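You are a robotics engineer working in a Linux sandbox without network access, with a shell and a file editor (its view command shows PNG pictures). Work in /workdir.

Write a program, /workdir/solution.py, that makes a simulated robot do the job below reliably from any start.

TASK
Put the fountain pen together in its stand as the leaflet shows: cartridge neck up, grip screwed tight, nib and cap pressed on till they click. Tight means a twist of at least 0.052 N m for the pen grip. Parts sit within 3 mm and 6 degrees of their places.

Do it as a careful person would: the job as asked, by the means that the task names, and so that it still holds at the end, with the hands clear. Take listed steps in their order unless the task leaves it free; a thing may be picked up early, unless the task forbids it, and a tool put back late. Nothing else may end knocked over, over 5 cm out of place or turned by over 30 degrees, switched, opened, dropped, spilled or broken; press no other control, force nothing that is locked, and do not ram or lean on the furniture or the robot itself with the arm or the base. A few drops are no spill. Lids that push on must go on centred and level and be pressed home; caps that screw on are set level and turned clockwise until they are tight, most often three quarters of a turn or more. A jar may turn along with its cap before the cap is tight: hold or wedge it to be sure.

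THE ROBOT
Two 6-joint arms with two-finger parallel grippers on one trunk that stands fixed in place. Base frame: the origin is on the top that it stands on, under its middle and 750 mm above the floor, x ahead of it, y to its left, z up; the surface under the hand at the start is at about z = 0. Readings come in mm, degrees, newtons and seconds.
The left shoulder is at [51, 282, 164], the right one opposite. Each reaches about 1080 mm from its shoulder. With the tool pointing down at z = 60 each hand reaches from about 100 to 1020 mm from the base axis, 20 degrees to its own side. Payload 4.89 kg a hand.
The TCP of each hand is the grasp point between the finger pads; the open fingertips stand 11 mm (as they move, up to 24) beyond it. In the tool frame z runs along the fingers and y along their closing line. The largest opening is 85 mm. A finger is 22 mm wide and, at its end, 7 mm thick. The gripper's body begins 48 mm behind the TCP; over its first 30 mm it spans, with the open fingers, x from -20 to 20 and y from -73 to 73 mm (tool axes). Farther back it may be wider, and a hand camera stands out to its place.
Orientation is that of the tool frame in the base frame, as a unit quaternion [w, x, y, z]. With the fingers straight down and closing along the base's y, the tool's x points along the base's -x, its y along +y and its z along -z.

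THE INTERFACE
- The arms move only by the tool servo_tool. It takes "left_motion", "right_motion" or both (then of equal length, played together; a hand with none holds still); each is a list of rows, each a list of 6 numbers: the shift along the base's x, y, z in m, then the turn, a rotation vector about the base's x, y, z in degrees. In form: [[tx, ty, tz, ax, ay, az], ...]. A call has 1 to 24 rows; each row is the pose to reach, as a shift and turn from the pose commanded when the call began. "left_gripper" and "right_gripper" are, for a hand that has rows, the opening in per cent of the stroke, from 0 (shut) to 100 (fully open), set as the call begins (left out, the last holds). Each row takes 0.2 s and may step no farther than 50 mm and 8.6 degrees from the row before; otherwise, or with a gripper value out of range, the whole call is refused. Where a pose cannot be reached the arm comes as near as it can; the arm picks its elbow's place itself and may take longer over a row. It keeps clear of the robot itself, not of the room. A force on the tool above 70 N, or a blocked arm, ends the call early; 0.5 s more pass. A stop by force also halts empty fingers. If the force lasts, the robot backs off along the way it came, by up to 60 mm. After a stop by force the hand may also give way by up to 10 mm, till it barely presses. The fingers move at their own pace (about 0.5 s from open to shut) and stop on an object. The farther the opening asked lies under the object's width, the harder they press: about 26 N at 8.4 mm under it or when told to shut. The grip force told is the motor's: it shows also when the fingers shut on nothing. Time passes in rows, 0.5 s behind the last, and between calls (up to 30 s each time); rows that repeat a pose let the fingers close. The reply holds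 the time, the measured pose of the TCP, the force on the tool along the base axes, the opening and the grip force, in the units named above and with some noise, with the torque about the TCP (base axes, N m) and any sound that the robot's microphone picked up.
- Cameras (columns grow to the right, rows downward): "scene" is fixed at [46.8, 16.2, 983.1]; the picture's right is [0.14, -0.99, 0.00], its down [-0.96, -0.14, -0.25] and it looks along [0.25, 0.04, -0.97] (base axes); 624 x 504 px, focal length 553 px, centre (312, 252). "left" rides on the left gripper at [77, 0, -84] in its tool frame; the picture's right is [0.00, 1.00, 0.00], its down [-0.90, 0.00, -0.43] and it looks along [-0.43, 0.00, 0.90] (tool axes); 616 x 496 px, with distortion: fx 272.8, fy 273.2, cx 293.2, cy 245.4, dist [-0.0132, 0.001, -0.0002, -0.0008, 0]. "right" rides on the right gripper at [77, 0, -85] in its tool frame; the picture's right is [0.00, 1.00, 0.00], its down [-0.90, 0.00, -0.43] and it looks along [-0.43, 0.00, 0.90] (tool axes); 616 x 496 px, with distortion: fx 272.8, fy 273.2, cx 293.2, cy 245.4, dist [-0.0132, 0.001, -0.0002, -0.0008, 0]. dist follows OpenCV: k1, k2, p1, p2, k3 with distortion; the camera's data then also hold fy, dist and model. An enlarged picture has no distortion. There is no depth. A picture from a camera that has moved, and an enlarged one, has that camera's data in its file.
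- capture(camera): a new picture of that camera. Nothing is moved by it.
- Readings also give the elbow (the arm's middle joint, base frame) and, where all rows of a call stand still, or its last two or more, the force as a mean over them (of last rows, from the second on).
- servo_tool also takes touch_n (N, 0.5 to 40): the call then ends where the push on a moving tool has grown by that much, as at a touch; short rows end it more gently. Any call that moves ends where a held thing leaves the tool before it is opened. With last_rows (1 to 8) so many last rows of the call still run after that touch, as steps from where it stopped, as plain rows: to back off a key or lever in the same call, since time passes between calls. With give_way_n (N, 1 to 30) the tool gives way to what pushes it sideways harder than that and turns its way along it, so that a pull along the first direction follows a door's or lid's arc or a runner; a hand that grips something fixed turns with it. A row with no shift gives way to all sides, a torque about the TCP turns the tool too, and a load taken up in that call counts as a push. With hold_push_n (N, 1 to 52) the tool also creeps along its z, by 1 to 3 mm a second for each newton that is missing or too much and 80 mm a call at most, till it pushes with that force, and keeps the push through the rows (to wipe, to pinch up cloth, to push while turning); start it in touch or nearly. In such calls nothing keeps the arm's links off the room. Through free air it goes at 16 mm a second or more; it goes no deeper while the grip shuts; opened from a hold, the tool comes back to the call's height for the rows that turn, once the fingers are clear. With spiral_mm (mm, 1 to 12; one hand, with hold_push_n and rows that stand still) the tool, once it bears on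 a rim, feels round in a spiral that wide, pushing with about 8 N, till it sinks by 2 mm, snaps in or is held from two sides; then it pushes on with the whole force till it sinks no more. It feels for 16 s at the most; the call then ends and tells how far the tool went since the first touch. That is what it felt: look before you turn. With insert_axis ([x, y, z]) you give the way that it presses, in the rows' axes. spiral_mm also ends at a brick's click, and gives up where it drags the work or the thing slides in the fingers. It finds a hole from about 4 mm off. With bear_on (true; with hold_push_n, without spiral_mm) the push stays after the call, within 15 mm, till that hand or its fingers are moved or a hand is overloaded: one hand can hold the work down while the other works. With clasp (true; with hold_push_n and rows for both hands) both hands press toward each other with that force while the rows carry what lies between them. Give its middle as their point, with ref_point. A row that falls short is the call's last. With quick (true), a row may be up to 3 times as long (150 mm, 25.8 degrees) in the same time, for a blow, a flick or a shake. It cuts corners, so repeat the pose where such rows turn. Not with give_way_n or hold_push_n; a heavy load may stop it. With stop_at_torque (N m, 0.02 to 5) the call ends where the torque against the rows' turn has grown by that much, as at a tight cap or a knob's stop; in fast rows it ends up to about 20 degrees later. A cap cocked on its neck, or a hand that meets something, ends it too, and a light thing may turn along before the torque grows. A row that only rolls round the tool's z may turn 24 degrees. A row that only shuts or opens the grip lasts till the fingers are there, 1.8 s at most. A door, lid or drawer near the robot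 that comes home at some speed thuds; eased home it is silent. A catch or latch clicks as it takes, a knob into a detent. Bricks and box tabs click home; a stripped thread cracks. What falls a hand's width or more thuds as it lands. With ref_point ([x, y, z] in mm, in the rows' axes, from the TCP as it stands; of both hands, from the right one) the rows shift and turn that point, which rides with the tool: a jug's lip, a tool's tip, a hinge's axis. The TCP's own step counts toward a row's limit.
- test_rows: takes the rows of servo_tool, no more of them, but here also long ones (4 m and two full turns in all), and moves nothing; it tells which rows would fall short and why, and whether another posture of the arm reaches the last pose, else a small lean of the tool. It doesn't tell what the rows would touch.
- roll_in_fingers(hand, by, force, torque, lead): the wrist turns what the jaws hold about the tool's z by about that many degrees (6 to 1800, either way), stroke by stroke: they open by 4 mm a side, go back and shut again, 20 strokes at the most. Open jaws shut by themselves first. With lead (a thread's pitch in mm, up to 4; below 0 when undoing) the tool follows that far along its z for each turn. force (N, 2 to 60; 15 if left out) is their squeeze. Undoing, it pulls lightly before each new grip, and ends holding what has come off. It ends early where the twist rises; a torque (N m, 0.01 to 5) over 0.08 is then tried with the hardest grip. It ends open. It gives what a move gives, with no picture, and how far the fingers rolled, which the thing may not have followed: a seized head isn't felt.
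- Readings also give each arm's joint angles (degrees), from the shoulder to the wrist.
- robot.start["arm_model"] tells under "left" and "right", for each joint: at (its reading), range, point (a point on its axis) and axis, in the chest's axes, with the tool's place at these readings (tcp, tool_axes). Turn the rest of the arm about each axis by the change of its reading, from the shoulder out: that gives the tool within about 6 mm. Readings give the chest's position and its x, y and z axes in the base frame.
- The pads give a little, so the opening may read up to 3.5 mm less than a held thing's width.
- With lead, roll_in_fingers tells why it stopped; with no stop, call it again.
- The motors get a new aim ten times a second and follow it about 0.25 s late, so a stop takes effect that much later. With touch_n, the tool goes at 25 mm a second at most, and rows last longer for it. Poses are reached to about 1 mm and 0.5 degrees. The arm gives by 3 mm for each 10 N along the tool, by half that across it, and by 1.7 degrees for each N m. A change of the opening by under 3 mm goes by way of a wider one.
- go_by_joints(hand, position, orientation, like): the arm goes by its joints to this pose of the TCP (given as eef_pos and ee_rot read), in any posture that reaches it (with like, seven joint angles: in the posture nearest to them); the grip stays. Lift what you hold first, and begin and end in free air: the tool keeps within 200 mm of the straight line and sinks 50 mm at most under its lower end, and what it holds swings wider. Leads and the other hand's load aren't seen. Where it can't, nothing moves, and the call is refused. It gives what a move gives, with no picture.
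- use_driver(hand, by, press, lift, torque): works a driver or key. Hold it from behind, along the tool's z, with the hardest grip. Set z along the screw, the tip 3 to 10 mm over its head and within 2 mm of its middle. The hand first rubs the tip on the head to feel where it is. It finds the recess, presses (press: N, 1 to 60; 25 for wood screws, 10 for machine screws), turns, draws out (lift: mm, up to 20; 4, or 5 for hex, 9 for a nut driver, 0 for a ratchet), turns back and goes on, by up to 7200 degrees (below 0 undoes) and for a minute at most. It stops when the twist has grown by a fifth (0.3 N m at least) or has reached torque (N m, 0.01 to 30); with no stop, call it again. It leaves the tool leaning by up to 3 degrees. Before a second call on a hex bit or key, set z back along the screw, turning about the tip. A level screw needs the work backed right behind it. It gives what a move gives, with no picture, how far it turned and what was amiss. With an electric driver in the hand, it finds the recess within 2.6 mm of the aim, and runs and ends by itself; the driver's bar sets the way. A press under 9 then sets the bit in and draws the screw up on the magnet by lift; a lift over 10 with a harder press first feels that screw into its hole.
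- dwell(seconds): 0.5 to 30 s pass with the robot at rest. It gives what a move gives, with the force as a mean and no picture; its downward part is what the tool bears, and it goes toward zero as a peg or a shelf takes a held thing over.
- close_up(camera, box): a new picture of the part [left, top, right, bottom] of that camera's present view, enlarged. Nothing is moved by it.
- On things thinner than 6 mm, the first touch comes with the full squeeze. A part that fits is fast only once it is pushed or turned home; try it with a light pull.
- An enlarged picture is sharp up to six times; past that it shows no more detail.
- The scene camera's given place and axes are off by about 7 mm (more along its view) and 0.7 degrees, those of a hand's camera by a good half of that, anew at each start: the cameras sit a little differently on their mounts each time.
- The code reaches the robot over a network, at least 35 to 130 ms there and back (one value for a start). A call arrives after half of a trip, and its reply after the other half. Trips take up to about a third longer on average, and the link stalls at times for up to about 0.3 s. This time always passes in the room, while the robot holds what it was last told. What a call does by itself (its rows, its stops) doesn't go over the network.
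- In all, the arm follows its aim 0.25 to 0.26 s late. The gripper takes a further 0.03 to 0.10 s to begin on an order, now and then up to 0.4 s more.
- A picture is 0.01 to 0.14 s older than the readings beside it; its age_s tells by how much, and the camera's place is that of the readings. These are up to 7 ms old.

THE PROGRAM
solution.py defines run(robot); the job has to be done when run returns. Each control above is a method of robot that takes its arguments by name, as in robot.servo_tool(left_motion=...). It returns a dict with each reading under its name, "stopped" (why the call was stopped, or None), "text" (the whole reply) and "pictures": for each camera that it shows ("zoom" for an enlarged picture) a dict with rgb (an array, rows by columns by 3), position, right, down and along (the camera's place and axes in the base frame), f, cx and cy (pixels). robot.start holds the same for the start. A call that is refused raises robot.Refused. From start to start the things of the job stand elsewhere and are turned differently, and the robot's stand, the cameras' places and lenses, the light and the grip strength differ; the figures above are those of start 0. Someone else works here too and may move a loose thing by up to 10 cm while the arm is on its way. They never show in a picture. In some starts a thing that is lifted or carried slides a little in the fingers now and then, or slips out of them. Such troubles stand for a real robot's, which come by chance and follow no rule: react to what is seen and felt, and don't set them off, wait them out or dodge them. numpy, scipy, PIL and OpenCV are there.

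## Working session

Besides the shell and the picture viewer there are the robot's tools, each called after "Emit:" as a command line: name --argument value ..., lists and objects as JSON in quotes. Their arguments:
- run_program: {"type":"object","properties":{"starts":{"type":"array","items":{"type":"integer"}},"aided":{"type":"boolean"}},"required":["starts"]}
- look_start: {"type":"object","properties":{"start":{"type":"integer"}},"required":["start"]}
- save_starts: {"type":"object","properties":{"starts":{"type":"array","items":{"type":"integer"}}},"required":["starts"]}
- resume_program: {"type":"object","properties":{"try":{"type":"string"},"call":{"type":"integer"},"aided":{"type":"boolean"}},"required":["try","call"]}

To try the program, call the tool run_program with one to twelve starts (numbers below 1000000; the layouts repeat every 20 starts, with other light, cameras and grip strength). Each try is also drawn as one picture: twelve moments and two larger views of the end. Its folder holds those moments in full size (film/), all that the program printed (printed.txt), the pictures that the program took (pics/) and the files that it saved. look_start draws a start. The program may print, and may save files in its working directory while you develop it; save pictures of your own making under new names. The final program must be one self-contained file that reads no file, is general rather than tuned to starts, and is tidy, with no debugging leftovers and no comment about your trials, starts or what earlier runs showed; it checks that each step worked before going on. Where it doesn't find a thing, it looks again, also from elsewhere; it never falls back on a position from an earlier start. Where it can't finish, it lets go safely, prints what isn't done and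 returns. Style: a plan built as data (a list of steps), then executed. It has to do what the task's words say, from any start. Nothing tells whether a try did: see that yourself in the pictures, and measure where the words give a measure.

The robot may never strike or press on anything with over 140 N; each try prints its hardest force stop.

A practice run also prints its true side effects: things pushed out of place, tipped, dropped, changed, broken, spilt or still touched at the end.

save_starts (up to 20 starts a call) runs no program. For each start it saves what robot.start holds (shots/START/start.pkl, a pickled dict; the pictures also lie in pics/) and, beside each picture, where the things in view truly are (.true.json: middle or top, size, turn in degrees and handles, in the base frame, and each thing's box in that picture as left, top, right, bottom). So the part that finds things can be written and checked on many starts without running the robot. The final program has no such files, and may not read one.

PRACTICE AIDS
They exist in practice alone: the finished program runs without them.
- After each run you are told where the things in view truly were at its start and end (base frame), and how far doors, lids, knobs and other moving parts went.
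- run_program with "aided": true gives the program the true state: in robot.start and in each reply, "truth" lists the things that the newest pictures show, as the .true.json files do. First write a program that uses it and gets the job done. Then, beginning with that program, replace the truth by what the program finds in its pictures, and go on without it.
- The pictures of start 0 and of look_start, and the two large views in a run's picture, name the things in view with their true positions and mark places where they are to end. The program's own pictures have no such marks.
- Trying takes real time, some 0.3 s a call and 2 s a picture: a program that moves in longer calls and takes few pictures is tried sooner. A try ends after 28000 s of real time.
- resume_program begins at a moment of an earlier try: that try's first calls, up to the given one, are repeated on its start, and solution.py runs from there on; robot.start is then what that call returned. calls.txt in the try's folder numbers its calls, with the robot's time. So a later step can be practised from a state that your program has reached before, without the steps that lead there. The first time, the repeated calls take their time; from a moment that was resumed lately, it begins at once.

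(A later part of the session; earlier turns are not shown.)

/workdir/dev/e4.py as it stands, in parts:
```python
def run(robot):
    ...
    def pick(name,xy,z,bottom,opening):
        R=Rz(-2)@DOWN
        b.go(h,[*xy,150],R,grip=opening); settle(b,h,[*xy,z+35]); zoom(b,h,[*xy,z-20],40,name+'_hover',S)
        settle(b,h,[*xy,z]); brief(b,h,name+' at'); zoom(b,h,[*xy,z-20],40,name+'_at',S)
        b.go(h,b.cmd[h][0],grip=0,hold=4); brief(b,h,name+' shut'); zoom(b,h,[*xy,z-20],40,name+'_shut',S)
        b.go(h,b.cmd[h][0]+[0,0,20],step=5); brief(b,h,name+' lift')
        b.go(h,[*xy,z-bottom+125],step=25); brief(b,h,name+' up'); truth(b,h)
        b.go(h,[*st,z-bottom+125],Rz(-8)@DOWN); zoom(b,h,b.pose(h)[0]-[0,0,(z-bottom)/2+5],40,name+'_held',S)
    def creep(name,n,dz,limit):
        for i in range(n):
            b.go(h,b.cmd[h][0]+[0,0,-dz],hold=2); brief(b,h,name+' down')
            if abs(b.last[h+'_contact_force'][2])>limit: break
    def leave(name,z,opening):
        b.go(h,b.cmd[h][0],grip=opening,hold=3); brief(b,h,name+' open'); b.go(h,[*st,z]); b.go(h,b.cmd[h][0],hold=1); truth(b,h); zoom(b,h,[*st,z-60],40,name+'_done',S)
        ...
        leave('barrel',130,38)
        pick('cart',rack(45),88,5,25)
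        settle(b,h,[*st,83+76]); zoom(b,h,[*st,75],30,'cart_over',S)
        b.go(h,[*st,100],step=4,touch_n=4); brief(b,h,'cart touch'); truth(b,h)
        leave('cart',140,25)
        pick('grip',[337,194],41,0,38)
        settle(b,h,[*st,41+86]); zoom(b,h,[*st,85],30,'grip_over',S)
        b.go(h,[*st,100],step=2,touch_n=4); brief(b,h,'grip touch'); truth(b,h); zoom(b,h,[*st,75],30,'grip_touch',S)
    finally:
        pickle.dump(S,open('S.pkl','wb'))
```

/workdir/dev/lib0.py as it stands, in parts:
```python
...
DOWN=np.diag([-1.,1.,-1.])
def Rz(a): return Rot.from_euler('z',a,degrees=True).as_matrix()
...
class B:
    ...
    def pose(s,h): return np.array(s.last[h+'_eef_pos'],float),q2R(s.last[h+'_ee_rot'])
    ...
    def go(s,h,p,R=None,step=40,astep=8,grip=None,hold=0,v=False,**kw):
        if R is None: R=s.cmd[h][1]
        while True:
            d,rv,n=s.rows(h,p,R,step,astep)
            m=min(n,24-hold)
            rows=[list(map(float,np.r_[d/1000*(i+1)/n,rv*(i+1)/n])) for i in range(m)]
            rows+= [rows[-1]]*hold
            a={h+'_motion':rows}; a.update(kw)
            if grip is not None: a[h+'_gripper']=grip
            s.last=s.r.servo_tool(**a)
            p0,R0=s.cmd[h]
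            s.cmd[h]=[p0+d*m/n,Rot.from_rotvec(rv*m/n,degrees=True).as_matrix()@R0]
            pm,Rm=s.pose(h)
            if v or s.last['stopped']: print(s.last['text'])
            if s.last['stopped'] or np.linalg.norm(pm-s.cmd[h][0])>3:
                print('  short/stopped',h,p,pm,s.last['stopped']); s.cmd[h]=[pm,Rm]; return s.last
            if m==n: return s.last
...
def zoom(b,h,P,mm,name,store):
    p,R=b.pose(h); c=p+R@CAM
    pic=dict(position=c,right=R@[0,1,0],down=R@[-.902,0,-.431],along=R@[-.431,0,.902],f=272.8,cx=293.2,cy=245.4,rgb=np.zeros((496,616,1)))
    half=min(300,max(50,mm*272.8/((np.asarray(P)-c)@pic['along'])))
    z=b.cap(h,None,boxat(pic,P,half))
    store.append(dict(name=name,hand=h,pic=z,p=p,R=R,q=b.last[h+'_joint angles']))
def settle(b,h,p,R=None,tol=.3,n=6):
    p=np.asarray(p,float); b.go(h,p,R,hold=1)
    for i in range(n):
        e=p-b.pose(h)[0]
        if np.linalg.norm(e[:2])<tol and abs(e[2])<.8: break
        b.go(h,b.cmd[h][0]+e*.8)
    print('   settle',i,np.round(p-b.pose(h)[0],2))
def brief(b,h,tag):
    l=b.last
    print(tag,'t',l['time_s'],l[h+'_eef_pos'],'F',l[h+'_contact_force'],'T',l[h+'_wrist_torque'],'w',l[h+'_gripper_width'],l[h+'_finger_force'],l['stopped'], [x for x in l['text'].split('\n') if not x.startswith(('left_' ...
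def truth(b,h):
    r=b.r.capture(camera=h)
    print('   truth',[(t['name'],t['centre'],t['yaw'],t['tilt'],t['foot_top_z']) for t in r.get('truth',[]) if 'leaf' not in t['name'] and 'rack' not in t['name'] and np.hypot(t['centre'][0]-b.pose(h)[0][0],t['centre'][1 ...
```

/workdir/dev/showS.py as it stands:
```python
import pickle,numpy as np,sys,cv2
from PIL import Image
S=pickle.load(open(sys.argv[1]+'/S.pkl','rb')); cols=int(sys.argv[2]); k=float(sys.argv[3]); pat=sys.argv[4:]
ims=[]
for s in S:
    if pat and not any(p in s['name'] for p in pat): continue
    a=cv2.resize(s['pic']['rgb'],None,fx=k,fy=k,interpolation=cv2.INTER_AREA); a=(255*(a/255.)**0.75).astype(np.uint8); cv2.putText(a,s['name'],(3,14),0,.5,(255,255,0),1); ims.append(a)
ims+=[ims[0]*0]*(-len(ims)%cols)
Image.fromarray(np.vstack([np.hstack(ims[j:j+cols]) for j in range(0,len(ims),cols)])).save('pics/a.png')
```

View /workdir/pics/a.png

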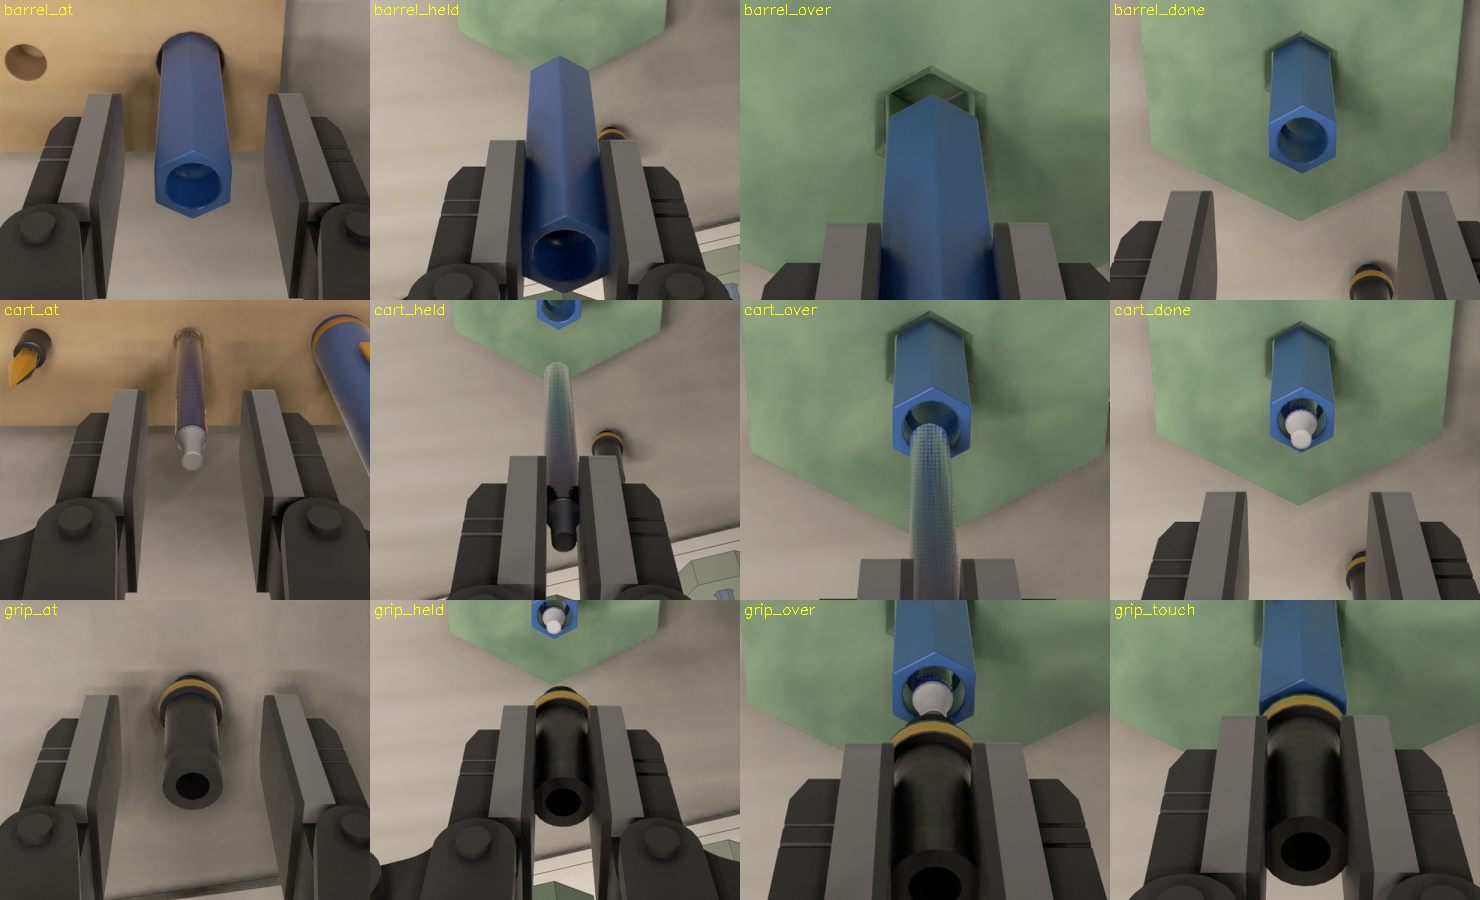

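```bash
cd /workdir; sed -i "s/if v or s.last\['stopped'\]: print(s.last\['text'\])/if v: print(s.last['text'])/; s/print('  short\/stopped',h,p,pm,s.last\['stopped'\]); s.cmd/s.cmd/; s/l\[h+'_finger_force'\],l\['stopped'\], \[x for x in l\['text'\].split('\\\\n') if not x.startswith(('left_','right_','chest','time_s')) and/l[h+'_finger_force'], [x[:260] for x in l['text'].split('\\\\n') if not x.startswith(('left_','right_','chest','time_s')) and/" dev/lib0.py
cat > dev/e5.py <<'EOF'
def turn(b,h,deg,rows=3,hold=4,**kw):
    r=[[0,0,0,0,0,-deg*(i+1)/rows] for i in range(rows)]; r+=[r[-1]]*hold
    b.last=b.r.servo_tool(**{h+'_motion':r},**kw)
def yawof(b,h):
    R=b.pose(h)[1]; return round(np.degrees(np.arctan2(-R[1,0],-R[0,0])),1)
def tr(b,h):
    r=b.r.capture(camera=h)
    print('    ',[(t['name'][4:],t['yaw'],t['tilt'],t['foot_top_z']) for t in r['truth'] if t['name'] in('pen stand','pen grip','pen barrel')])
def run(robot):
    b=B(robot); h='left'
    for rep in range(4):
        for i in range(4 if rep==0 else 7):
            turn(b,h,45,hold_push_n=4,stop_at_torque=0.09); brief(b,h,f'yaw {yawof(b,h)}')
            if b.last['stopped']: break
        tr(b,h)
        if b.last['stopped']: break
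        b.last=robot.servo_tool(left_motion=[[0]*6]*3,left_gripper=28)
        turn(b,h,-315,rows=14,hold=1); b.last=robot.servo_tool(left_motion=[[0]*6]*3,left_gripper=0); brief(b,h,'regrip')
    b.last=robot.dwell(seconds=2); brief(b,h,'dwell')
EOF
cat dev/lib0.py dev/e5.py > solution.py; tail -4 runs/005_start0/calls.txt
```

```text
105 96.4 s close_up
106 99.6 s servo_tool
107 99.7 s capture
108 99.8 s close_up
```

Emit:
resume_program --try "runs/005_start0" --call 106 --aided true

```text
start 0: the program ran to its end; ended at 119 s after 12 calls; force stops 0; side effects: fp barrel is still touched; picture: runs/006_start0/film.png
truly, at the start (base frame, mm): pen stand middle [245.0, 182.0, 15.0], turned -38.0 degrees; pen barrel middle [264.0, 8.0, 38.0], turned -92.0 degrees; ink cartridge middle [260.0, -127.0, 41.0], turned -92.0 degrees; pen grip middle [337.0, 194.0, 19.0], turned -5.0 degrees; pen nib middle [258.0, -172.0, 28.0], turned -92.0 degrees; pen cap middle [260.0, -82.0, 51.0], turned -92.0 degrees; fountain pen leaflet middle [500.0, 205.0, 133.0], turned -81.0 degrees; pen parts rack middle [261.0, -82.0, 17.0], turned -92.0 degrees
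truly, at the end (base frame, mm): pen stand middle [245.0, 182.0, 15.0], turned -38.0 degrees; pen barrel middle [245.0, 182.0, 38.0], turned -102.0 degrees; ink cartridge middle [260.0, -127.0, 41.0], turned -92.0 degrees; pen grip middle [337.0, 194.0, 19.0], turned -5.0 degrees; pen nib middle [258.0, -172.0, 28.0], turned -92.0 degrees; pen cap middle [260.0, -82.0, 51.0], turned -92.0 degrees; fountain pen leaflet middle [500.0, 205.0, 133.0], turned -81.0 degrees; pen parts rack middle [261.0, -82.0, 17.0], turned -92.0 degrees
yaw -52.8 t 99.8 [244.5, 182.7, 113.1] F [0.0, 0.3, -0.1] T [0.0, -0.01, -0.03] w 0.1 21.1 []
yaw -97.9 t 101.8 [244.6, 182.6, 104.0] F [0.7, -0.4, 0.3] T [-0.04, 0.01, 0.0] w 0.1 20.8 []
yaw -142.8 t 103.8 [244.8, 182.2, 95.4] F [0.9, 0.5, 0.6] T [0.0, -0.01, -0.01] w 0.1 21.2 []
yaw 172.1 t 105.8 [244.7, 181.8, 95.0] F [1.1, -0.4, 3.4] T [-0.02, -0.06, -0.01] w 0.1 15.8 []
     [('stand', -38.0, 0, [0.0, 30.0]), ('barrel', -102.0, 0, [5.0, 71.0]), ('grip', -5.0, 0, [0.0, 37.0])]
regrip t 112.5 [244.3, 181.6, 94.7] F [-0.4, 0.0, 5.8] T [-0.04, 0.06, -0.03] w 0.0 16.8 []
yaw 82.1 t 114.5 [244.0, 181.9, 94.7] F [-1.0, 0.4, 3.6] T [-0.01, 0.03, 0.03] w 0.0 16.6 []
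yaw 55.2 t 115.8 [243.8, 182.1, 94.8] F [0.3, 0.2, 0.6] T [-0.02, 0.0, 0.04] w 0.0 16.0 ['stopped in row 4 (left hand): the held thing left the tool; the commanded pose is now the measured one']
     [('stand', -38.0, 0, [0.0, 30.0]), ('barrel', -102.0, 0, [5.0, 71.0]), ('grip', -5.0, 0, [0.0, 37.0])]
dwell t 118.5 [243.9, 182.1, 94.8] F [0.0, 0.0, 1.0] T [0.0, 0.0, 0.0] w 0.0 15.8 []
```

```bash
cd /workdir; cat runs/006*/printed.txt | cut -c1-330 | head -12
```

```text
yaw -52.8 t 99.8 [244.5, 182.7, 113.1] F [0.0, 0.3, -0.1] T [0.0, -0.01, -0.03] w 0.1 21.1 []
yaw -97.9 t 101.8 [244.6, 182.6, 104.0] F [0.7, -0.4, 0.3] T [-0.04, 0.01, 0.0] w 0.1 20.8 []
yaw -142.8 t 103.8 [244.8, 182.2, 95.4] F [0.9, 0.5, 0.6] T [0.0, -0.01, -0.01] w 0.1 21.2 []
yaw 172.1 t 105.8 [244.7, 181.8, 95.0] F [1.1, -0.4, 3.4] T [-0.02, -0.06, -0.01] w 0.1 15.8 []
     [('stand', -38.0, 0, [0.0, 30.0]), ('barrel', -102.0, 0, [5.0, 71.0]), ('grip', -5.0, 0, [0.0, 37.0])]
regrip t 112.5 [244.3, 181.6, 94.7] F [-0.4, 0.0, 5.8] T [-0.04, 0.06, -0.03] w 0.0 16.8 []
yaw 82.1 t 114.5 [244.0, 181.9, 94.7] F [-1.0, 0.4, 3.6] T [-0.01, 0.03, 0.03] w 0.0 16.6 []
yaw 55.2 t 115.8 [243.8, 182.1, 94.8] F [0.3, 0.2, 0.6] T [-0.02, 0.0, 0.04] w 0.0 16.0 ['stopped in row 4 (left hand): the held thing left the tool; the commanded pose is now the measured one']
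     [('stand', -38.0, 0, [0.0, 30.0]), ('barrel', -102.0, 0, [5.0, 71.0]), ('grip', -5.0, 0, [0.0, 37.0])]
dwell t 118.5 [243.9, 182.1, 94.8] F [0.0, 0.0, 1.0] T [0.0, 0.0, 0.0] w 0.0 15.8 []
```

```bash
cd /workdir; python3 - <<'EOF'
s=open('dev/e4.py').read()
e5=open('dev/e5.py').read()
head=e5[:e5.index('def run')]
s=s.replace("    finally:","""        for rep in range(5):
            for i in range(4 if rep==0 else 7):
                turn(b,h,45,hold_push_n=4,stop_at_torque=0.09); brief(b,h,f'yaw {yawof(b,h)}')
                if b.last['stopped']: break
            tr(b,h)
            if b.last['stopped']: break
            b.last=robot.servo_tool(left_motion=[[0]*6]*3,left_gripper=28)
            turn(b,h,-315,rows=14,hold=1); b.last=robot.servo_tool(left_motion=[[0]*6]*3,left_gripper=0); brief(b,h,'regrip')
        b.last=robot.dwell(seconds=2); brief(b,h,'dwell')
        for i in range(4):
            turn(b,h,2,rows=1,hold=6); brief(b,h,f'more yaw {yawof(b,h)}'); tr(b,h)
        b.last=robot.servo_tool(left_motion=[[0]*6]*3,left_gripper=38)
        b.cmd[h]=list(b.pose(h)); b.go(h,[*st,150]); y=yawof(b,h); q6=b.last['left_joint angles'][6]
        turn(b,h,q6-18,rows=14,hold=1); b.cmd[h]=list(b.pose(h)); b.go(h,[*st,150],Rz(-8)@DOWN); zoom(b,h,[*st,80],30,'grip_done',S); truth(b,h)
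        pick('nib',rack(90),45.5,8,25)
        settle(b,h,[*st,37.5+103]); zoom(b,h,[*st,103],30,'nib_over',S)
        b.go(h,[*st,120],step=1,touch_n=3); brief(b,h,'nib touch'); truth(b,h)
        creep('nib',14,1,30); truth(b,h); zoom(b,h,[*st,103],30,'nib_touch',S)
        leave('nib',175,30)
        pick('cap',rack(0),80,20,40)
        settle(b,h,[*st,60+132]); zoom(b,h,[*st,125],35,'cap_over',S)
        b.go(h,[*st,125],step=3,touch_n=3); brief(b,h,'cap touch'); truth(b,h)
        creep('cap',14,1,30); truth(b,h); zoom(b,h,[*st,90],35,'cap_touch',S)
        leave('cap',190,40)
    finally:""")
s=s.replace("z-bottom+125]","z-bottom+140]")
open('dev/e6.py','w').write(head+s)
EOF
cat dev/lib0.py dev/e6.py > solution.py
```

```text
(no output)
```

Emit:
run_program --starts '[0]' --aided true

```text
start 0: the program ran to its end; ended at 283 s after 256 calls; force stops 0; side effects: none; picture: runs/007_start0/film.png
truly, at the start (base frame, mm): pen stand middle [245.0, 182.0, 15.0], turned -38.0 degrees; pen barrel middle [264.0, 8.0, 38.0], turned -92.0 degrees; ink cartridge middle [260.0, -127.0, 41.0], turned -92.0 degrees; pen grip middle [337.0, 194.0, 19.0], turned -5.0 degrees; pen nib middle [258.0, -172.0, 28.0], turned -92.0 degrees; pen cap middle [260.0, -82.0, 51.0], turned -92.0 degrees; fountain pen leaflet middle [500.0, 205.0, 133.0], turned -81.0 degrees; pen parts rack middle [261.0, -82.0, 17.0], turned -92.0 degrees
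truly, at the end (base frame, mm): pen stand middle [245.0, 182.0, 15.0], turned -41.0 degrees; pen barrel middle [244.0, 182.0, 38.0], turned -100.0 degrees; pen grip middle [244.0, 182.0, 83.0], turned -13.0 degrees; pen cap middle [243.0, 182.0, 106.0], turned -86.0 degrees; fountain pen leaflet middle [500.0, 205.0, 133.0], turned -81.0 degrees; pen parts rack middle [261.0, -82.0, 17.0], turned -92.0 degrees
n barrel', [244.0, 182.0, 38.0], -101.0, 0, [5.0, 71.0]), ('ink cartridge', [244.0, 182.0, 45.0], -102.0, 0, [9.0, 81.0]), ('pen grip', [244.0, 182.0, 83.0], -14.0, 0, [64.0, 101.0]), ('pen nib', [244.0, 181.0, 109.0], -85.0, 0, [89.0, 129.0]), ('pen cap', [243.0, 181.0, 107.0], -87.0, 0, [76.0, 138.0])]
cap down t 262.6 [245.0, 180.9, 136.7] F [0.3, 0.5, 2.5] T [0.0, 0.01, 0.0] w 17.3 26.1 []
cap down t 263.9 [245.0, 180.9, 136.7] F [0.2, 0.1, 2.4] T [-0.01, -0.02, 0.02] w 17.3 26.1 []
cap down t 265.1 [244.8, 181.4, 136.4] F [0.0, 0.0, 4.6] T [0.01, 0.03, 0.02] w 17.3 25.9 []
cap down t 266.3 [244.4, 180.9, 136.3] F [-0.7, 0.1, 8.0] T [0.0, -0.03, -0.01] w 17.3 25.8 []
cap down t 267.5 [245.0, 180.7, 135.3] F [-0.7, -0.4, 8.5] T [0.08, 0.0, -0.01] w 17.3 25.6 ['heard: snap']
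cap down t 268.7 [245.4, 181.2, 135.2] F [0.0, 0.0, 9.3] T [-0.02, 0.02, 0.02] w 17.3 25.9 []
cap down t 269.9 [245.5, 181.1, 135.2] F [-0.5, 0.0, 11.5] T [-0.04, 0.04, -0.02] w 17.3 25.6 []
cap down t 271.1 [245.4, 180.6, 135.2] F [-1.1, -0.7, 11.9] T [0.07, 0.02, 0.02] w 17.3 25.8 []
cap down t 272.3 [245.9, 180.2, 135.1] F [-1.3, 1.0, 20.1] T [0.17, 0.15, -0.01] w 17.3 25.5 []
cap down t 273.5 [246.2, 180.3, 134.9] F [-1.3, 0.6, 23.8] T [0.14, 0.14, 0.0] w 16.9 26.0 []
cap down t 274.7 [246.2, 180.3, 134.9] F [-0.6, 0.7, 21.3] T [0.05, 0.07, -0.02] w 16.9 26.1 []
cap down t 275.9 [246.3, 179.8, 134.9] F [-1.4, 1.4, 24.0] T [0.14, 0.05, 0.0] w 16.9 25.8 []
cap down t 277.1 [246.9, 180.0, 134.9] F [-0.9, 0.9, 26.7] T [0.15, 0.09, -0.01] w 16.9 25.9 []
cap down t 278.4 [247.0, 179.8, 134.5] F [-0.4, 0.9, 29.8] T [0.14, 0.04, 0.01] w 16.9 25.8 []
   truth [('pen stand', [244.0, 182.0, 15.0], -41.0, 0, [0.0, 30.0]), ('pen barrel', [245.0, 181.0, 37.0], -100.0, 1, [4.0, 71.0]), ('ink cartridge', [245.0, 181.0, 44.0], -101.0, 1, [8.0, 81.0]), ('pen grip', [245.0, 181.0, 82.0], -13.0, 1, [63.0, 101.0]), ('pen nib', [246.0, 180.0, 109.0], -85.0, 1, [89.0, 129.0]), ('pen cap', [245.0, 180.0, 105.0], -86.0, 1, [74.0, 136.0])]
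cap open t 281.1 [247.1, 180.0, 135.2] F [0.0, -1.1, 0.6] T [0.01, 0.01, -0.01] w 34.3 0.0 []
   truth [('pen stand', [245.0, 182.0, 15.0], -41.0, 0, [0.0, 30.0]), ('pen barrel', [244.0, 182.0, 38.0], -100.0, 0, [5.0, 71.0]), ('ink cartridge', [244.0, 182.0, 45.0], -102.0, 0, [9.0, 81.0]), ('pen grip', [244.0, 182.0, 83.0], -13.0, 0, [64.0, 101.0]), ('pen nib', [244.0, 182.0, 109.0], -85.0, 0, [89.0, 129.0]), ('pen cap', [243.0, 182.0, 106.0], -86.0, 0, [75.0, 136.0])]
```

```bash
cd /workdir; cat runs/007*/printed.txt | grep -v settle | sed -n '/grip touch/,$p' | sed "s/; the commanded pose.*//; s/('pen stand[^)]*), ('pen barrel[^)]*), //" | cut -c1-200
```

```text
grip touch t 94.8 [244.1, 182.1, 107.8] F [-0.1, -0.1, 1.7] T [-0.03, -0.02, -0.02] w 11.8 25.3 ["stopped in row 12 (left hand): the force on the tool changed by as much as was asked
   truth [('ink cartridge', [244.0, 182.0, 45.0], -102.0, 0, [9.0, 81.0]), ('pen grip', [244.0, 182.0, 86.0], -11.0, 0, [67.0, 104.0])]
yaw -53.5 t 97.1 [244.1, 182.1, 107.6] F [-0.6, 1.1, 3.5] T [0.07, 0.03, 0.01] w 11.8 26.2 []
yaw -98.3 t 99.1 [244.1, 181.9, 107.5] F [2.2, 0.8, 3.6] T [0.04, -0.14, 0.01] w 11.8 25.9 []
yaw -143.4 t 101.1 [244.3, 181.7, 107.4] F [0.1, 0.4, 3.5] T [0.04, 0.0, 0.0] w 11.8 26.1 []
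yaw 171.6 t 103.1 [244.4, 181.6, 107.3] F [1.4, 0.1, 3.6] T [0.04, -0.07, -0.02] w 11.8 25.7 []
     [('stand', -38.0, 0, [0.0, 30.0]), ('barrel', -102.0, 0, [5.0, 71.0]), ('grip', 168.0, 0, [67.0, 104.0])]
regrip t 109.6 [243.5, 181.9, 106.1] F [1.1, 0.4, 0.6] T [0.03, -0.06, 0.03] w 11.9 25.4 []
yaw 81.5 t 111.6 [244.0, 182.1, 105.9] F [0.4, 0.3, 3.4] T [0.06, -0.03, 0.01] w 11.9 25.5 []
yaw 36.6 t 113.7 [244.0, 182.1, 105.8] F [0.4, 1.0, 2.8] T [0.07, -0.06, 0.04] w 11.9 26.1 []
yaw -8.3 t 115.7 [243.7, 182.0, 105.7] F [2.9, 0.8, 3.9] T [0.07, -0.18, 0.0] w 11.9 25.5 []
yaw -53.5 t 117.7 [243.9, 181.9, 105.6] F [-0.1, -0.3, 4.1] T [0.03, -0.03, 0.01] w 11.9 25.5 []
yaw -98.3 t 119.7 [244.2, 181.5, 105.6] F [0.7, 0.9, 4.2] T [0.08, 0.02, -0.03] w 11.9 25.9 []
yaw -143.5 t 121.7 [244.0, 181.4, 105.5] F [-0.6, 1.5, 2.4] T [0.05, 0.05, 0.0] w 11.9 26.2 []
yaw 171.7 t 123.7 [243.8, 181.7, 105.3] F [-0.1, -0.6, 3.4] T [0.01, 0.04, 0.03] w 11.9 25.9 []
     [('stand', -38.0, 0, [0.0, 30.0]), ('barrel', -102.0, 0, [5.0, 71.0]), ('grip', -145.0, 0, [66.0, 103.0])]
regrip t 130.6 [243.7, 181.3, 104.3] F [0.1, -1.1, 0.1] T [-0.02, -0.01, 0.02] w 11.9 26.2 []
yaw 81.8 t 132.6 [243.9, 181.3, 103.9] F [0.0, 1.7, 3.2] T [-0.02, 0.03, 0.03] w 11.9 25.9 []
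yaw 36.8 t 134.6 [244.0, 181.4, 103.8] F [-0.5, 0.3, 3.3] T [0.04, 0.04, -0.01] w 11.9 25.8 []
yaw -8.3 t 136.6 [244.1, 181.6, 103.6] F [0.2, 0.5, 2.8] T [0.03, 0.02, 0.03] w 11.9 25.6 []
yaw -53.4 t 138.7 [244.0, 181.6, 103.4] F [-0.2, 0.0, 3.9] T [0.02, 0.02, 0.0] w 11.9 26.1 []
yaw -98.4 t 140.7 [243.8, 181.3, 103.2] F [0.8, 0.1, 3.7] T [0.01, -0.12, 0.0] w 11.9 25.5 []
yaw -143.2 t 142.7 [243.8, 181.4, 103.1] F [0.5, 0.7, 3.8] T [0.02, 0.02, 0.03] w 11.9 25.6 []
yaw 171.6 t 144.7 [243.6, 181.8, 103.0] F [0.5, 1.0, 3.7] T [0.07, -0.03, 0.02] w 11.9 25.8 []
     [('stand', -38.0, 0, [0.0, 30.0]), ('barrel', -102.0, 0, [5.0, 71.0]), ('grip', -98.0, 0, [65.0, 102.0])]
regrip t 151.2 [243.9, 181.9, 101.5] F [0.0, 0.2, -0.3] T [-0.01, -0.01, 0.01] w 12.1 25.9 []
yaw 81.5 t 153.2 [244.1, 182.0, 101.2] F [-0.1, 0.5, 4.2] T [0.02, 0.07, 0.03] w 12.1 25.9 []
yaw 36.6 t 155.2 [244.2, 181.8, 101.1] F [-0.2, 0.5, 3.3] T [0.02, 0.06, -0.02] w 12.1 26.1 []
yaw -8.4 t 157.2 [244.2, 181.8, 101.0] F [1.1, -0.5, 4.0] T [-0.01, -0.01, 0.0] w 12.1 26.3 []
yaw -53.5 t 159.2 [244.1, 181.9, 100.9] F [-0.1, -0.6, 3.7] T [-0.05, -0.01, 0.02] w 12.1 25.5 []
yaw -98.3 t 161.3 [243.9, 182.0, 100.7] F [-0.4, -1.8, 4.3] T [-0.14, 0.01, 0.02] w 12.1 26.2 []
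yaw -143.2 t 163.7 [243.9, 181.7, 100.8] F [0.6, 0.2, 5.3] T [0.01, 0.0, 0.03] w 12.1 25.6 []
yaw -177.4 t 165.1 [243.8, 181.7, 100.5] F [-0.6, 0.8, 0.6] T [-0.04, 0.04, -0.01] w 11.5 26.0 ['stopped in row 3 (left hand): the torque grew by the amount asked
     [('stand', -38.0, 0, [0.0, 30.0]), ('barrel', -100.0, 0, [5.0, 71.0]), ('grip', -13.0, 0, [64.0, 101.0])]
dwell t 167.8 [243.9, 181.7, 100.5] F [-0.6, 0.1, 0.2] T [-0.01, 0.04, 0.0] w 11.5 25.8 []
more yaw -179.1 t 169.8 [243.8, 181.7, 100.5] F [-0.8, 0.6, 0.4] T [-0.04, 0.01, 0.03] w 11.5 26.0 []
     [('stand', -38.0, 0, [0.0, 30.0]), ('barrel', -102.0, 0, [5.0, 71.0]), ('grip', -15.0, 0, [64.0, 101.0])]
more yaw 179.2 t 171.9 [243.8, 181.7, 100.5] F [-0.3, -0.4, 0.8] T [-0.02, -0.02, 0.06] w 11.5 26.0 []
     [('stand', -38.0, 0, [0.0, 30.0]), ('barrel', -104.0, 0, [5.0, 71.0]), ('grip', -17.0, 0, [64.0, 101.0])]
more yaw 177.1 t 174.1 [243.8, 181.7, 100.5] F [0.2, -0.6, 0.0] T [0.01, -0.03, 0.11] w 11.5 25.7 []
     [('stand', -39.0, 0, [0.0, 30.0]), ('barrel', -106.0, 0, [5.0, 71.0]), ('grip', -19.0, 0, [64.0, 101.0])]
more yaw 175.2 t 176.2 [243.8, 181.8, 100.5] F [0.0, 0.3, 0.8] T [-0.02, 0.03, 0.15] w 11.5 25.8 []
     [('stand', -41.0, 0, [0.0, 30.0]), ('barrel', -107.0, 0, [5.0, 71.0]), ('grip', -21.0, 0, [64.0, 101.0])]
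   truth [('ink cartridge', [245.0, 182.0, 45.0], -106.0, 0, [9.0, 81.0]), ('pen grip', [244.0, 182.0, 83.0], -18.0, 0, [64.0, 101.0])]
nib at t 194.6 [258.3, -171.5, 45.2] F [0.0, 0.3, 0.7] T [0.0, -0.02, -0.01] w 20.8 0.0 []
nib shut t 196.5 [258.2, -171.7, 45.4] F [0.2, 0.4, -0.8] T [0.0, 0.04, -0.03] w 9.1 26.0 []
nib lift t 198.1 [258.4, -171.9, 64.8] F [-0.4, 0.0, 0.5] T [0.02, 0.0, -0.01] w 9.1 26.0 []
nib up t 199.7 [257.2, -173.1, 176.8] F [-0.3, 0.5, -0.6] T [0.03, -0.01, -0.05] w 9.1 26.1 []
   truth [('pen nib', [257.0, -173.0, 160.0], -92.0, 0, [140.0, 180.0])]
nib touch t 212.1 [244.2, 181.4, 128.0] F [0.7, 0.2, -0.7] T [-0.03, -0.04, 0.01] w 8.9 26.0 ['heard: snap', "stopped in row 15 (left hand): the force on the tool changed by as much as was asked
   truth [('ink cartridge', [244.0, 182.0, 45.0], -106.0, 0, [9.0, 81.0]), ('pen grip', [244.0, 181.0, 83.0], -17.0, 0, [65.0, 102.0]), ('pen nib', [244.0, 181.0, 110.0], -86.0, 0, [90.0, 130.0])]
nib down t 213.6 [244.3, 181.4, 127.6] F [-0.1, 0.5, 3.0] T [-0.01, -0.04, 0.02] w 8.9 25.9 []
nib down t 214.8 [244.4, 181.3, 127.5] F [0.8, -1.1, 2.7] T [0.0, -0.01, 0.0] w 8.9 25.9 []
nib down t 216.0 [244.1, 181.1, 127.2] F [0.8, -0.5, 5.3] T [0.05, -0.06, 0.0] w 8.9 26.0 []
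nib down t 217.2 [244.6, 180.9, 127.1] F [-0.7, -0.3, 7.4] T [0.0, 0.03, -0.01] w 8.9 26.0 []
nib down t 218.4 [244.5, 181.5, 127.3] F [-0.1, 0.0, 10.8] T [0.02, -0.02, 0.0] w 8.9 25.7 []
nib down t 219.7 [244.5, 181.1, 126.9] F [-0.6, 0.6, 12.8] T [0.04, 0.0, -0.05] w 8.9 25.6 []
nib down t 220.9 [245.3, 180.8, 126.7] F [-0.1, 1.2, 15.6] T [0.04, -0.01, 0.0] w 8.9 25.7 []
nib down t 222.1 [245.5, 181.2, 126.0] F [-0.5, 0.4, 16.6] T [-0.02, 0.02, 0.0] w 9.2 25.1 []
nib down t 223.3 [245.9, 181.1, 125.2] F [-0.2, -0.3, 15.4] T [0.01, 0.01, 0.01] w 9.2 26.0 []
nib down t 224.5 [246.2, 181.1, 124.9] F [-0.5, -0.5, 16.4] T [0.02, 0.0, 0.02] w 9.2 25.3 []
nib down t 225.7 [246.2, 181.1, 124.9] F [-0.9, -0.7, 17.7] T [0.0, 0.02, 0.03] w 9.2 25.8 []
nib down t 226.9 [246.2, 180.8, 124.7] F [-0.2, 0.2, 21.0] T [0.02, 0.03, 0.0] w 9.2 25.6 []
nib down t 228.1 [246.5, 180.5, 124.6] F [-0.3, 0.2, 26.1] T [0.06, 0.03, 0.0] w 9.2 25.2 []
nib down t 229.3 [246.5, 180.5, 124.6] F [-1.1, 1.1, 25.6] T [0.05, 0.03, -0.01] w 9.2 25.5 []
   truth [('ink cartridge', [245.0, 181.0, 45.0], -105.0, 2, [8.0, 81.0]), ('pen grip', [246.0, 181.0, 82.0], -16.0, 2, [63.0, 101.0]), ('pen nib', [246.0, 180.0, 109.0], -85.0, 1, [89.0, 129.0])]
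nib open t 232.1 [246.9, 180.5, 125.5] F [0.5, 0.1, 0.6] T [-0.02, 0.0, 0.0] w 26.1 0.0 []
   truth [('ink cartridge', [244.0, 182.0, 45.0], -102.0, 0, [9.0, 81.0]), ('pen grip', [244.0, 182.0, 83.0], -14.0, 0, [64.0, 101.0]), ('pen nib', [244.0, 182.0, 109.0], -85.0, 0, [89.0, 129.0])]
cap at t 243.3 [261.0, -82.3, 80.7] F [-0.1, -0.4, -0.4] T [0.0, 0.01, 0.03] w 33.9 0.0 []
cap shut t 245.2 [261.5, -82.2, 80.7] F [1.0, -0.5, 0.7] T [0.02, 0.01, -0.02] w 17.3 25.5 []
cap lift t 246.7 [260.4, -81.2, 99.2] F [-0.7, 0.4, -0.3] T [0.03, 0.01, 0.0] w 17.3 25.6 []
cap up t 248.3 [262.5, -83.1, 199.9] F [-0.2, 0.2, -0.7] T [-0.02, 0.03, 0.0] w 17.3 26.0 []
   truth [('pen cap', [261.0, -83.0, 170.0], -92.0, 0, [139.0, 200.0])]
cap touch t 261.3 [244.9, 180.9, 136.8] F [0.1, 0.1, 1.1] T [-0.01, -0.03, -0.02] w 17.3 26.3 ["stopped in row 21 (left hand): the force on the tool changed by as much as was asked
   truth [('ink cartridge', [244.0, 182.0, 45.0], -102.0, 0, [9.0, 81.0]), ('pen grip', [244.0, 182.0, 83.0], -14.0, 0, [64.0, 101.0]), ('pen nib', [244.0, 181.0, 109.0], -85.0, 0, [89.0, 129.0]), ('p
cap down t 262.6 [245.0, 180.9, 136.7] F [0.3, 0.5, 2.5] T [0.0, 0.01, 0.0] w 17.3 26.1 []
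cap down t 263.9 [245.0, 180.9, 136.7] F [0.2, 0.1, 2.4] T [-0.01, -0.02, 0.02] w 17.3 26.1 []
cap down t 265.1 [244.8, 181.4, 136.4] F [0.0, 0.0, 4.6] T [0.01, 0.03, 0.02] w 17.3 25.9 []
cap down t 266.3 [244.4, 180.9, 136.3] F [-0.7, 0.1, 8.0] T [0.0, -0.03, -0.01] w 17.3 25.8 []
cap down t 267.5 [245.0, 180.7, 135.3] F [-0.7, -0.4, 8.5] T [0.08, 0.0, -0.01] w 17.3 25.6 ['heard: snap']
cap down t 268.7 [245.4, 181.2, 135.2] F [0.0, 0.0, 9.3] T [-0.02, 0.02, 0.02] w 17.3 25.9 []
cap down t 269.9 [245.5, 181.1, 135.2] F [-0.5, 0.0, 11.5] T [-0.04, 0.04, -0.02] w 17.3 25.6 []
cap down t 271.1 [245.4, 180.6, 135.2] F [-1.1, -0.7, 11.9] T [0.07, 0.02, 0.02] w 17.3 25.8 []
cap down t 272.3 [245.9, 180.2, 135.1] F [-1.3, 1.0, 20.1] T [0.17, 0.15, -0.01] w 17.3 25.5 []
cap down t 273.5 [246.2, 180.3, 134.9] F [-1.3, 0.6, 23.8] T [0.14, 0.14, 0.0] w 16.9 26.0 []
cap down t 274.7 [246.2, 180.3, 134.9] F [-0.6, 0.7, 21.3] T [0.05, 0.07, -0.02] w 16.9 26.1 []
cap down t 275.9 [246.3, 179.8, 134.9] F [-1.4, 1.4, 24.0] T [0.14, 0.05, 0.0] w 16.9 25.8 []
cap down t 277.1 [246.9, 180.0, 134.9] F [-0.9, 0.9, 26.7] T [0.15, 0.09, -0.01] w 16.9 25.9 []
cap down t 278.4 [247.0, 179.8, 134.5] F [-0.4, 0.9, 29.8] T [0.14, 0.04, 0.01] w 16.9 25.8 []
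   truth [('ink cartridge', [245.0, 181.0, 44.0], -101.0, 1, [8.0, 81.0]), ('pen grip', [245.0, 181.0, 82.0], -13.0, 1, [63.0, 101.0]), ('pen nib', [246.0, 180.0, 109.0], -85.0, 1, [89.0, 129.0]), ('p
cap open t 281.1 [247.1, 180.0, 135.2] F [0.0, -1.1, 0.6] T [0.01, 0.01, -0.01] w 34.3 0.0 []
   truth [('ink cartridge', [244.0, 182.0, 45.0], -102.0, 0, [9.0, 81.0]), ('pen grip', [244.0, 182.0, 83.0], -13.0, 0, [64.0, 101.0]), ('pen nib', [244.0, 182.0, 109.0], -85.0, 0, [89.0, 129.0]), ('p
```

```bash
cd /workdir; python3 - <<'EOF'
import pickle,numpy as np
for s in pickle.load(open('runs/007_start0/S.pkl','rb')):
    R=s['R']; print(s['name'],round(np.degrees(np.arctan2(-R[1,0],-R[0,0])),1),end='; ')
EOF
python3 dev/showS.py runs/007_start0 4 0.6 grip_done nib_ cap_at cap_held cap_over cap_done
```

```text
barrel_hover -2.1; barrel_at -2.1; barrel_shut -2.1; barrel_held -7.8; barrel_over -7.8; barrel_done -7.8; cart_hover -2.5; cart_at -2.5; cart_shut -2.1; cart_held -7.9; cart_over -7.9; cart_done -7.9; grip_hover -2.4; grip_at -2.4; grip_shut -2.1; grip_held -8.3; grip_over -8.3; grip_touch -8.1; grip_done -7.9; nib_hover -1.9; nib_at -1.9; nib_shut -1.9; nib_held -8.1; nib_over -8.1; nib_touch -8.1; nib_done -8.1; cap_hover -2.1; cap_at -2.1; cap_shut -2.1; cap_held -8.0; cap_over -8.0; cap_touch -8.0; cap_done -8.0; 
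```

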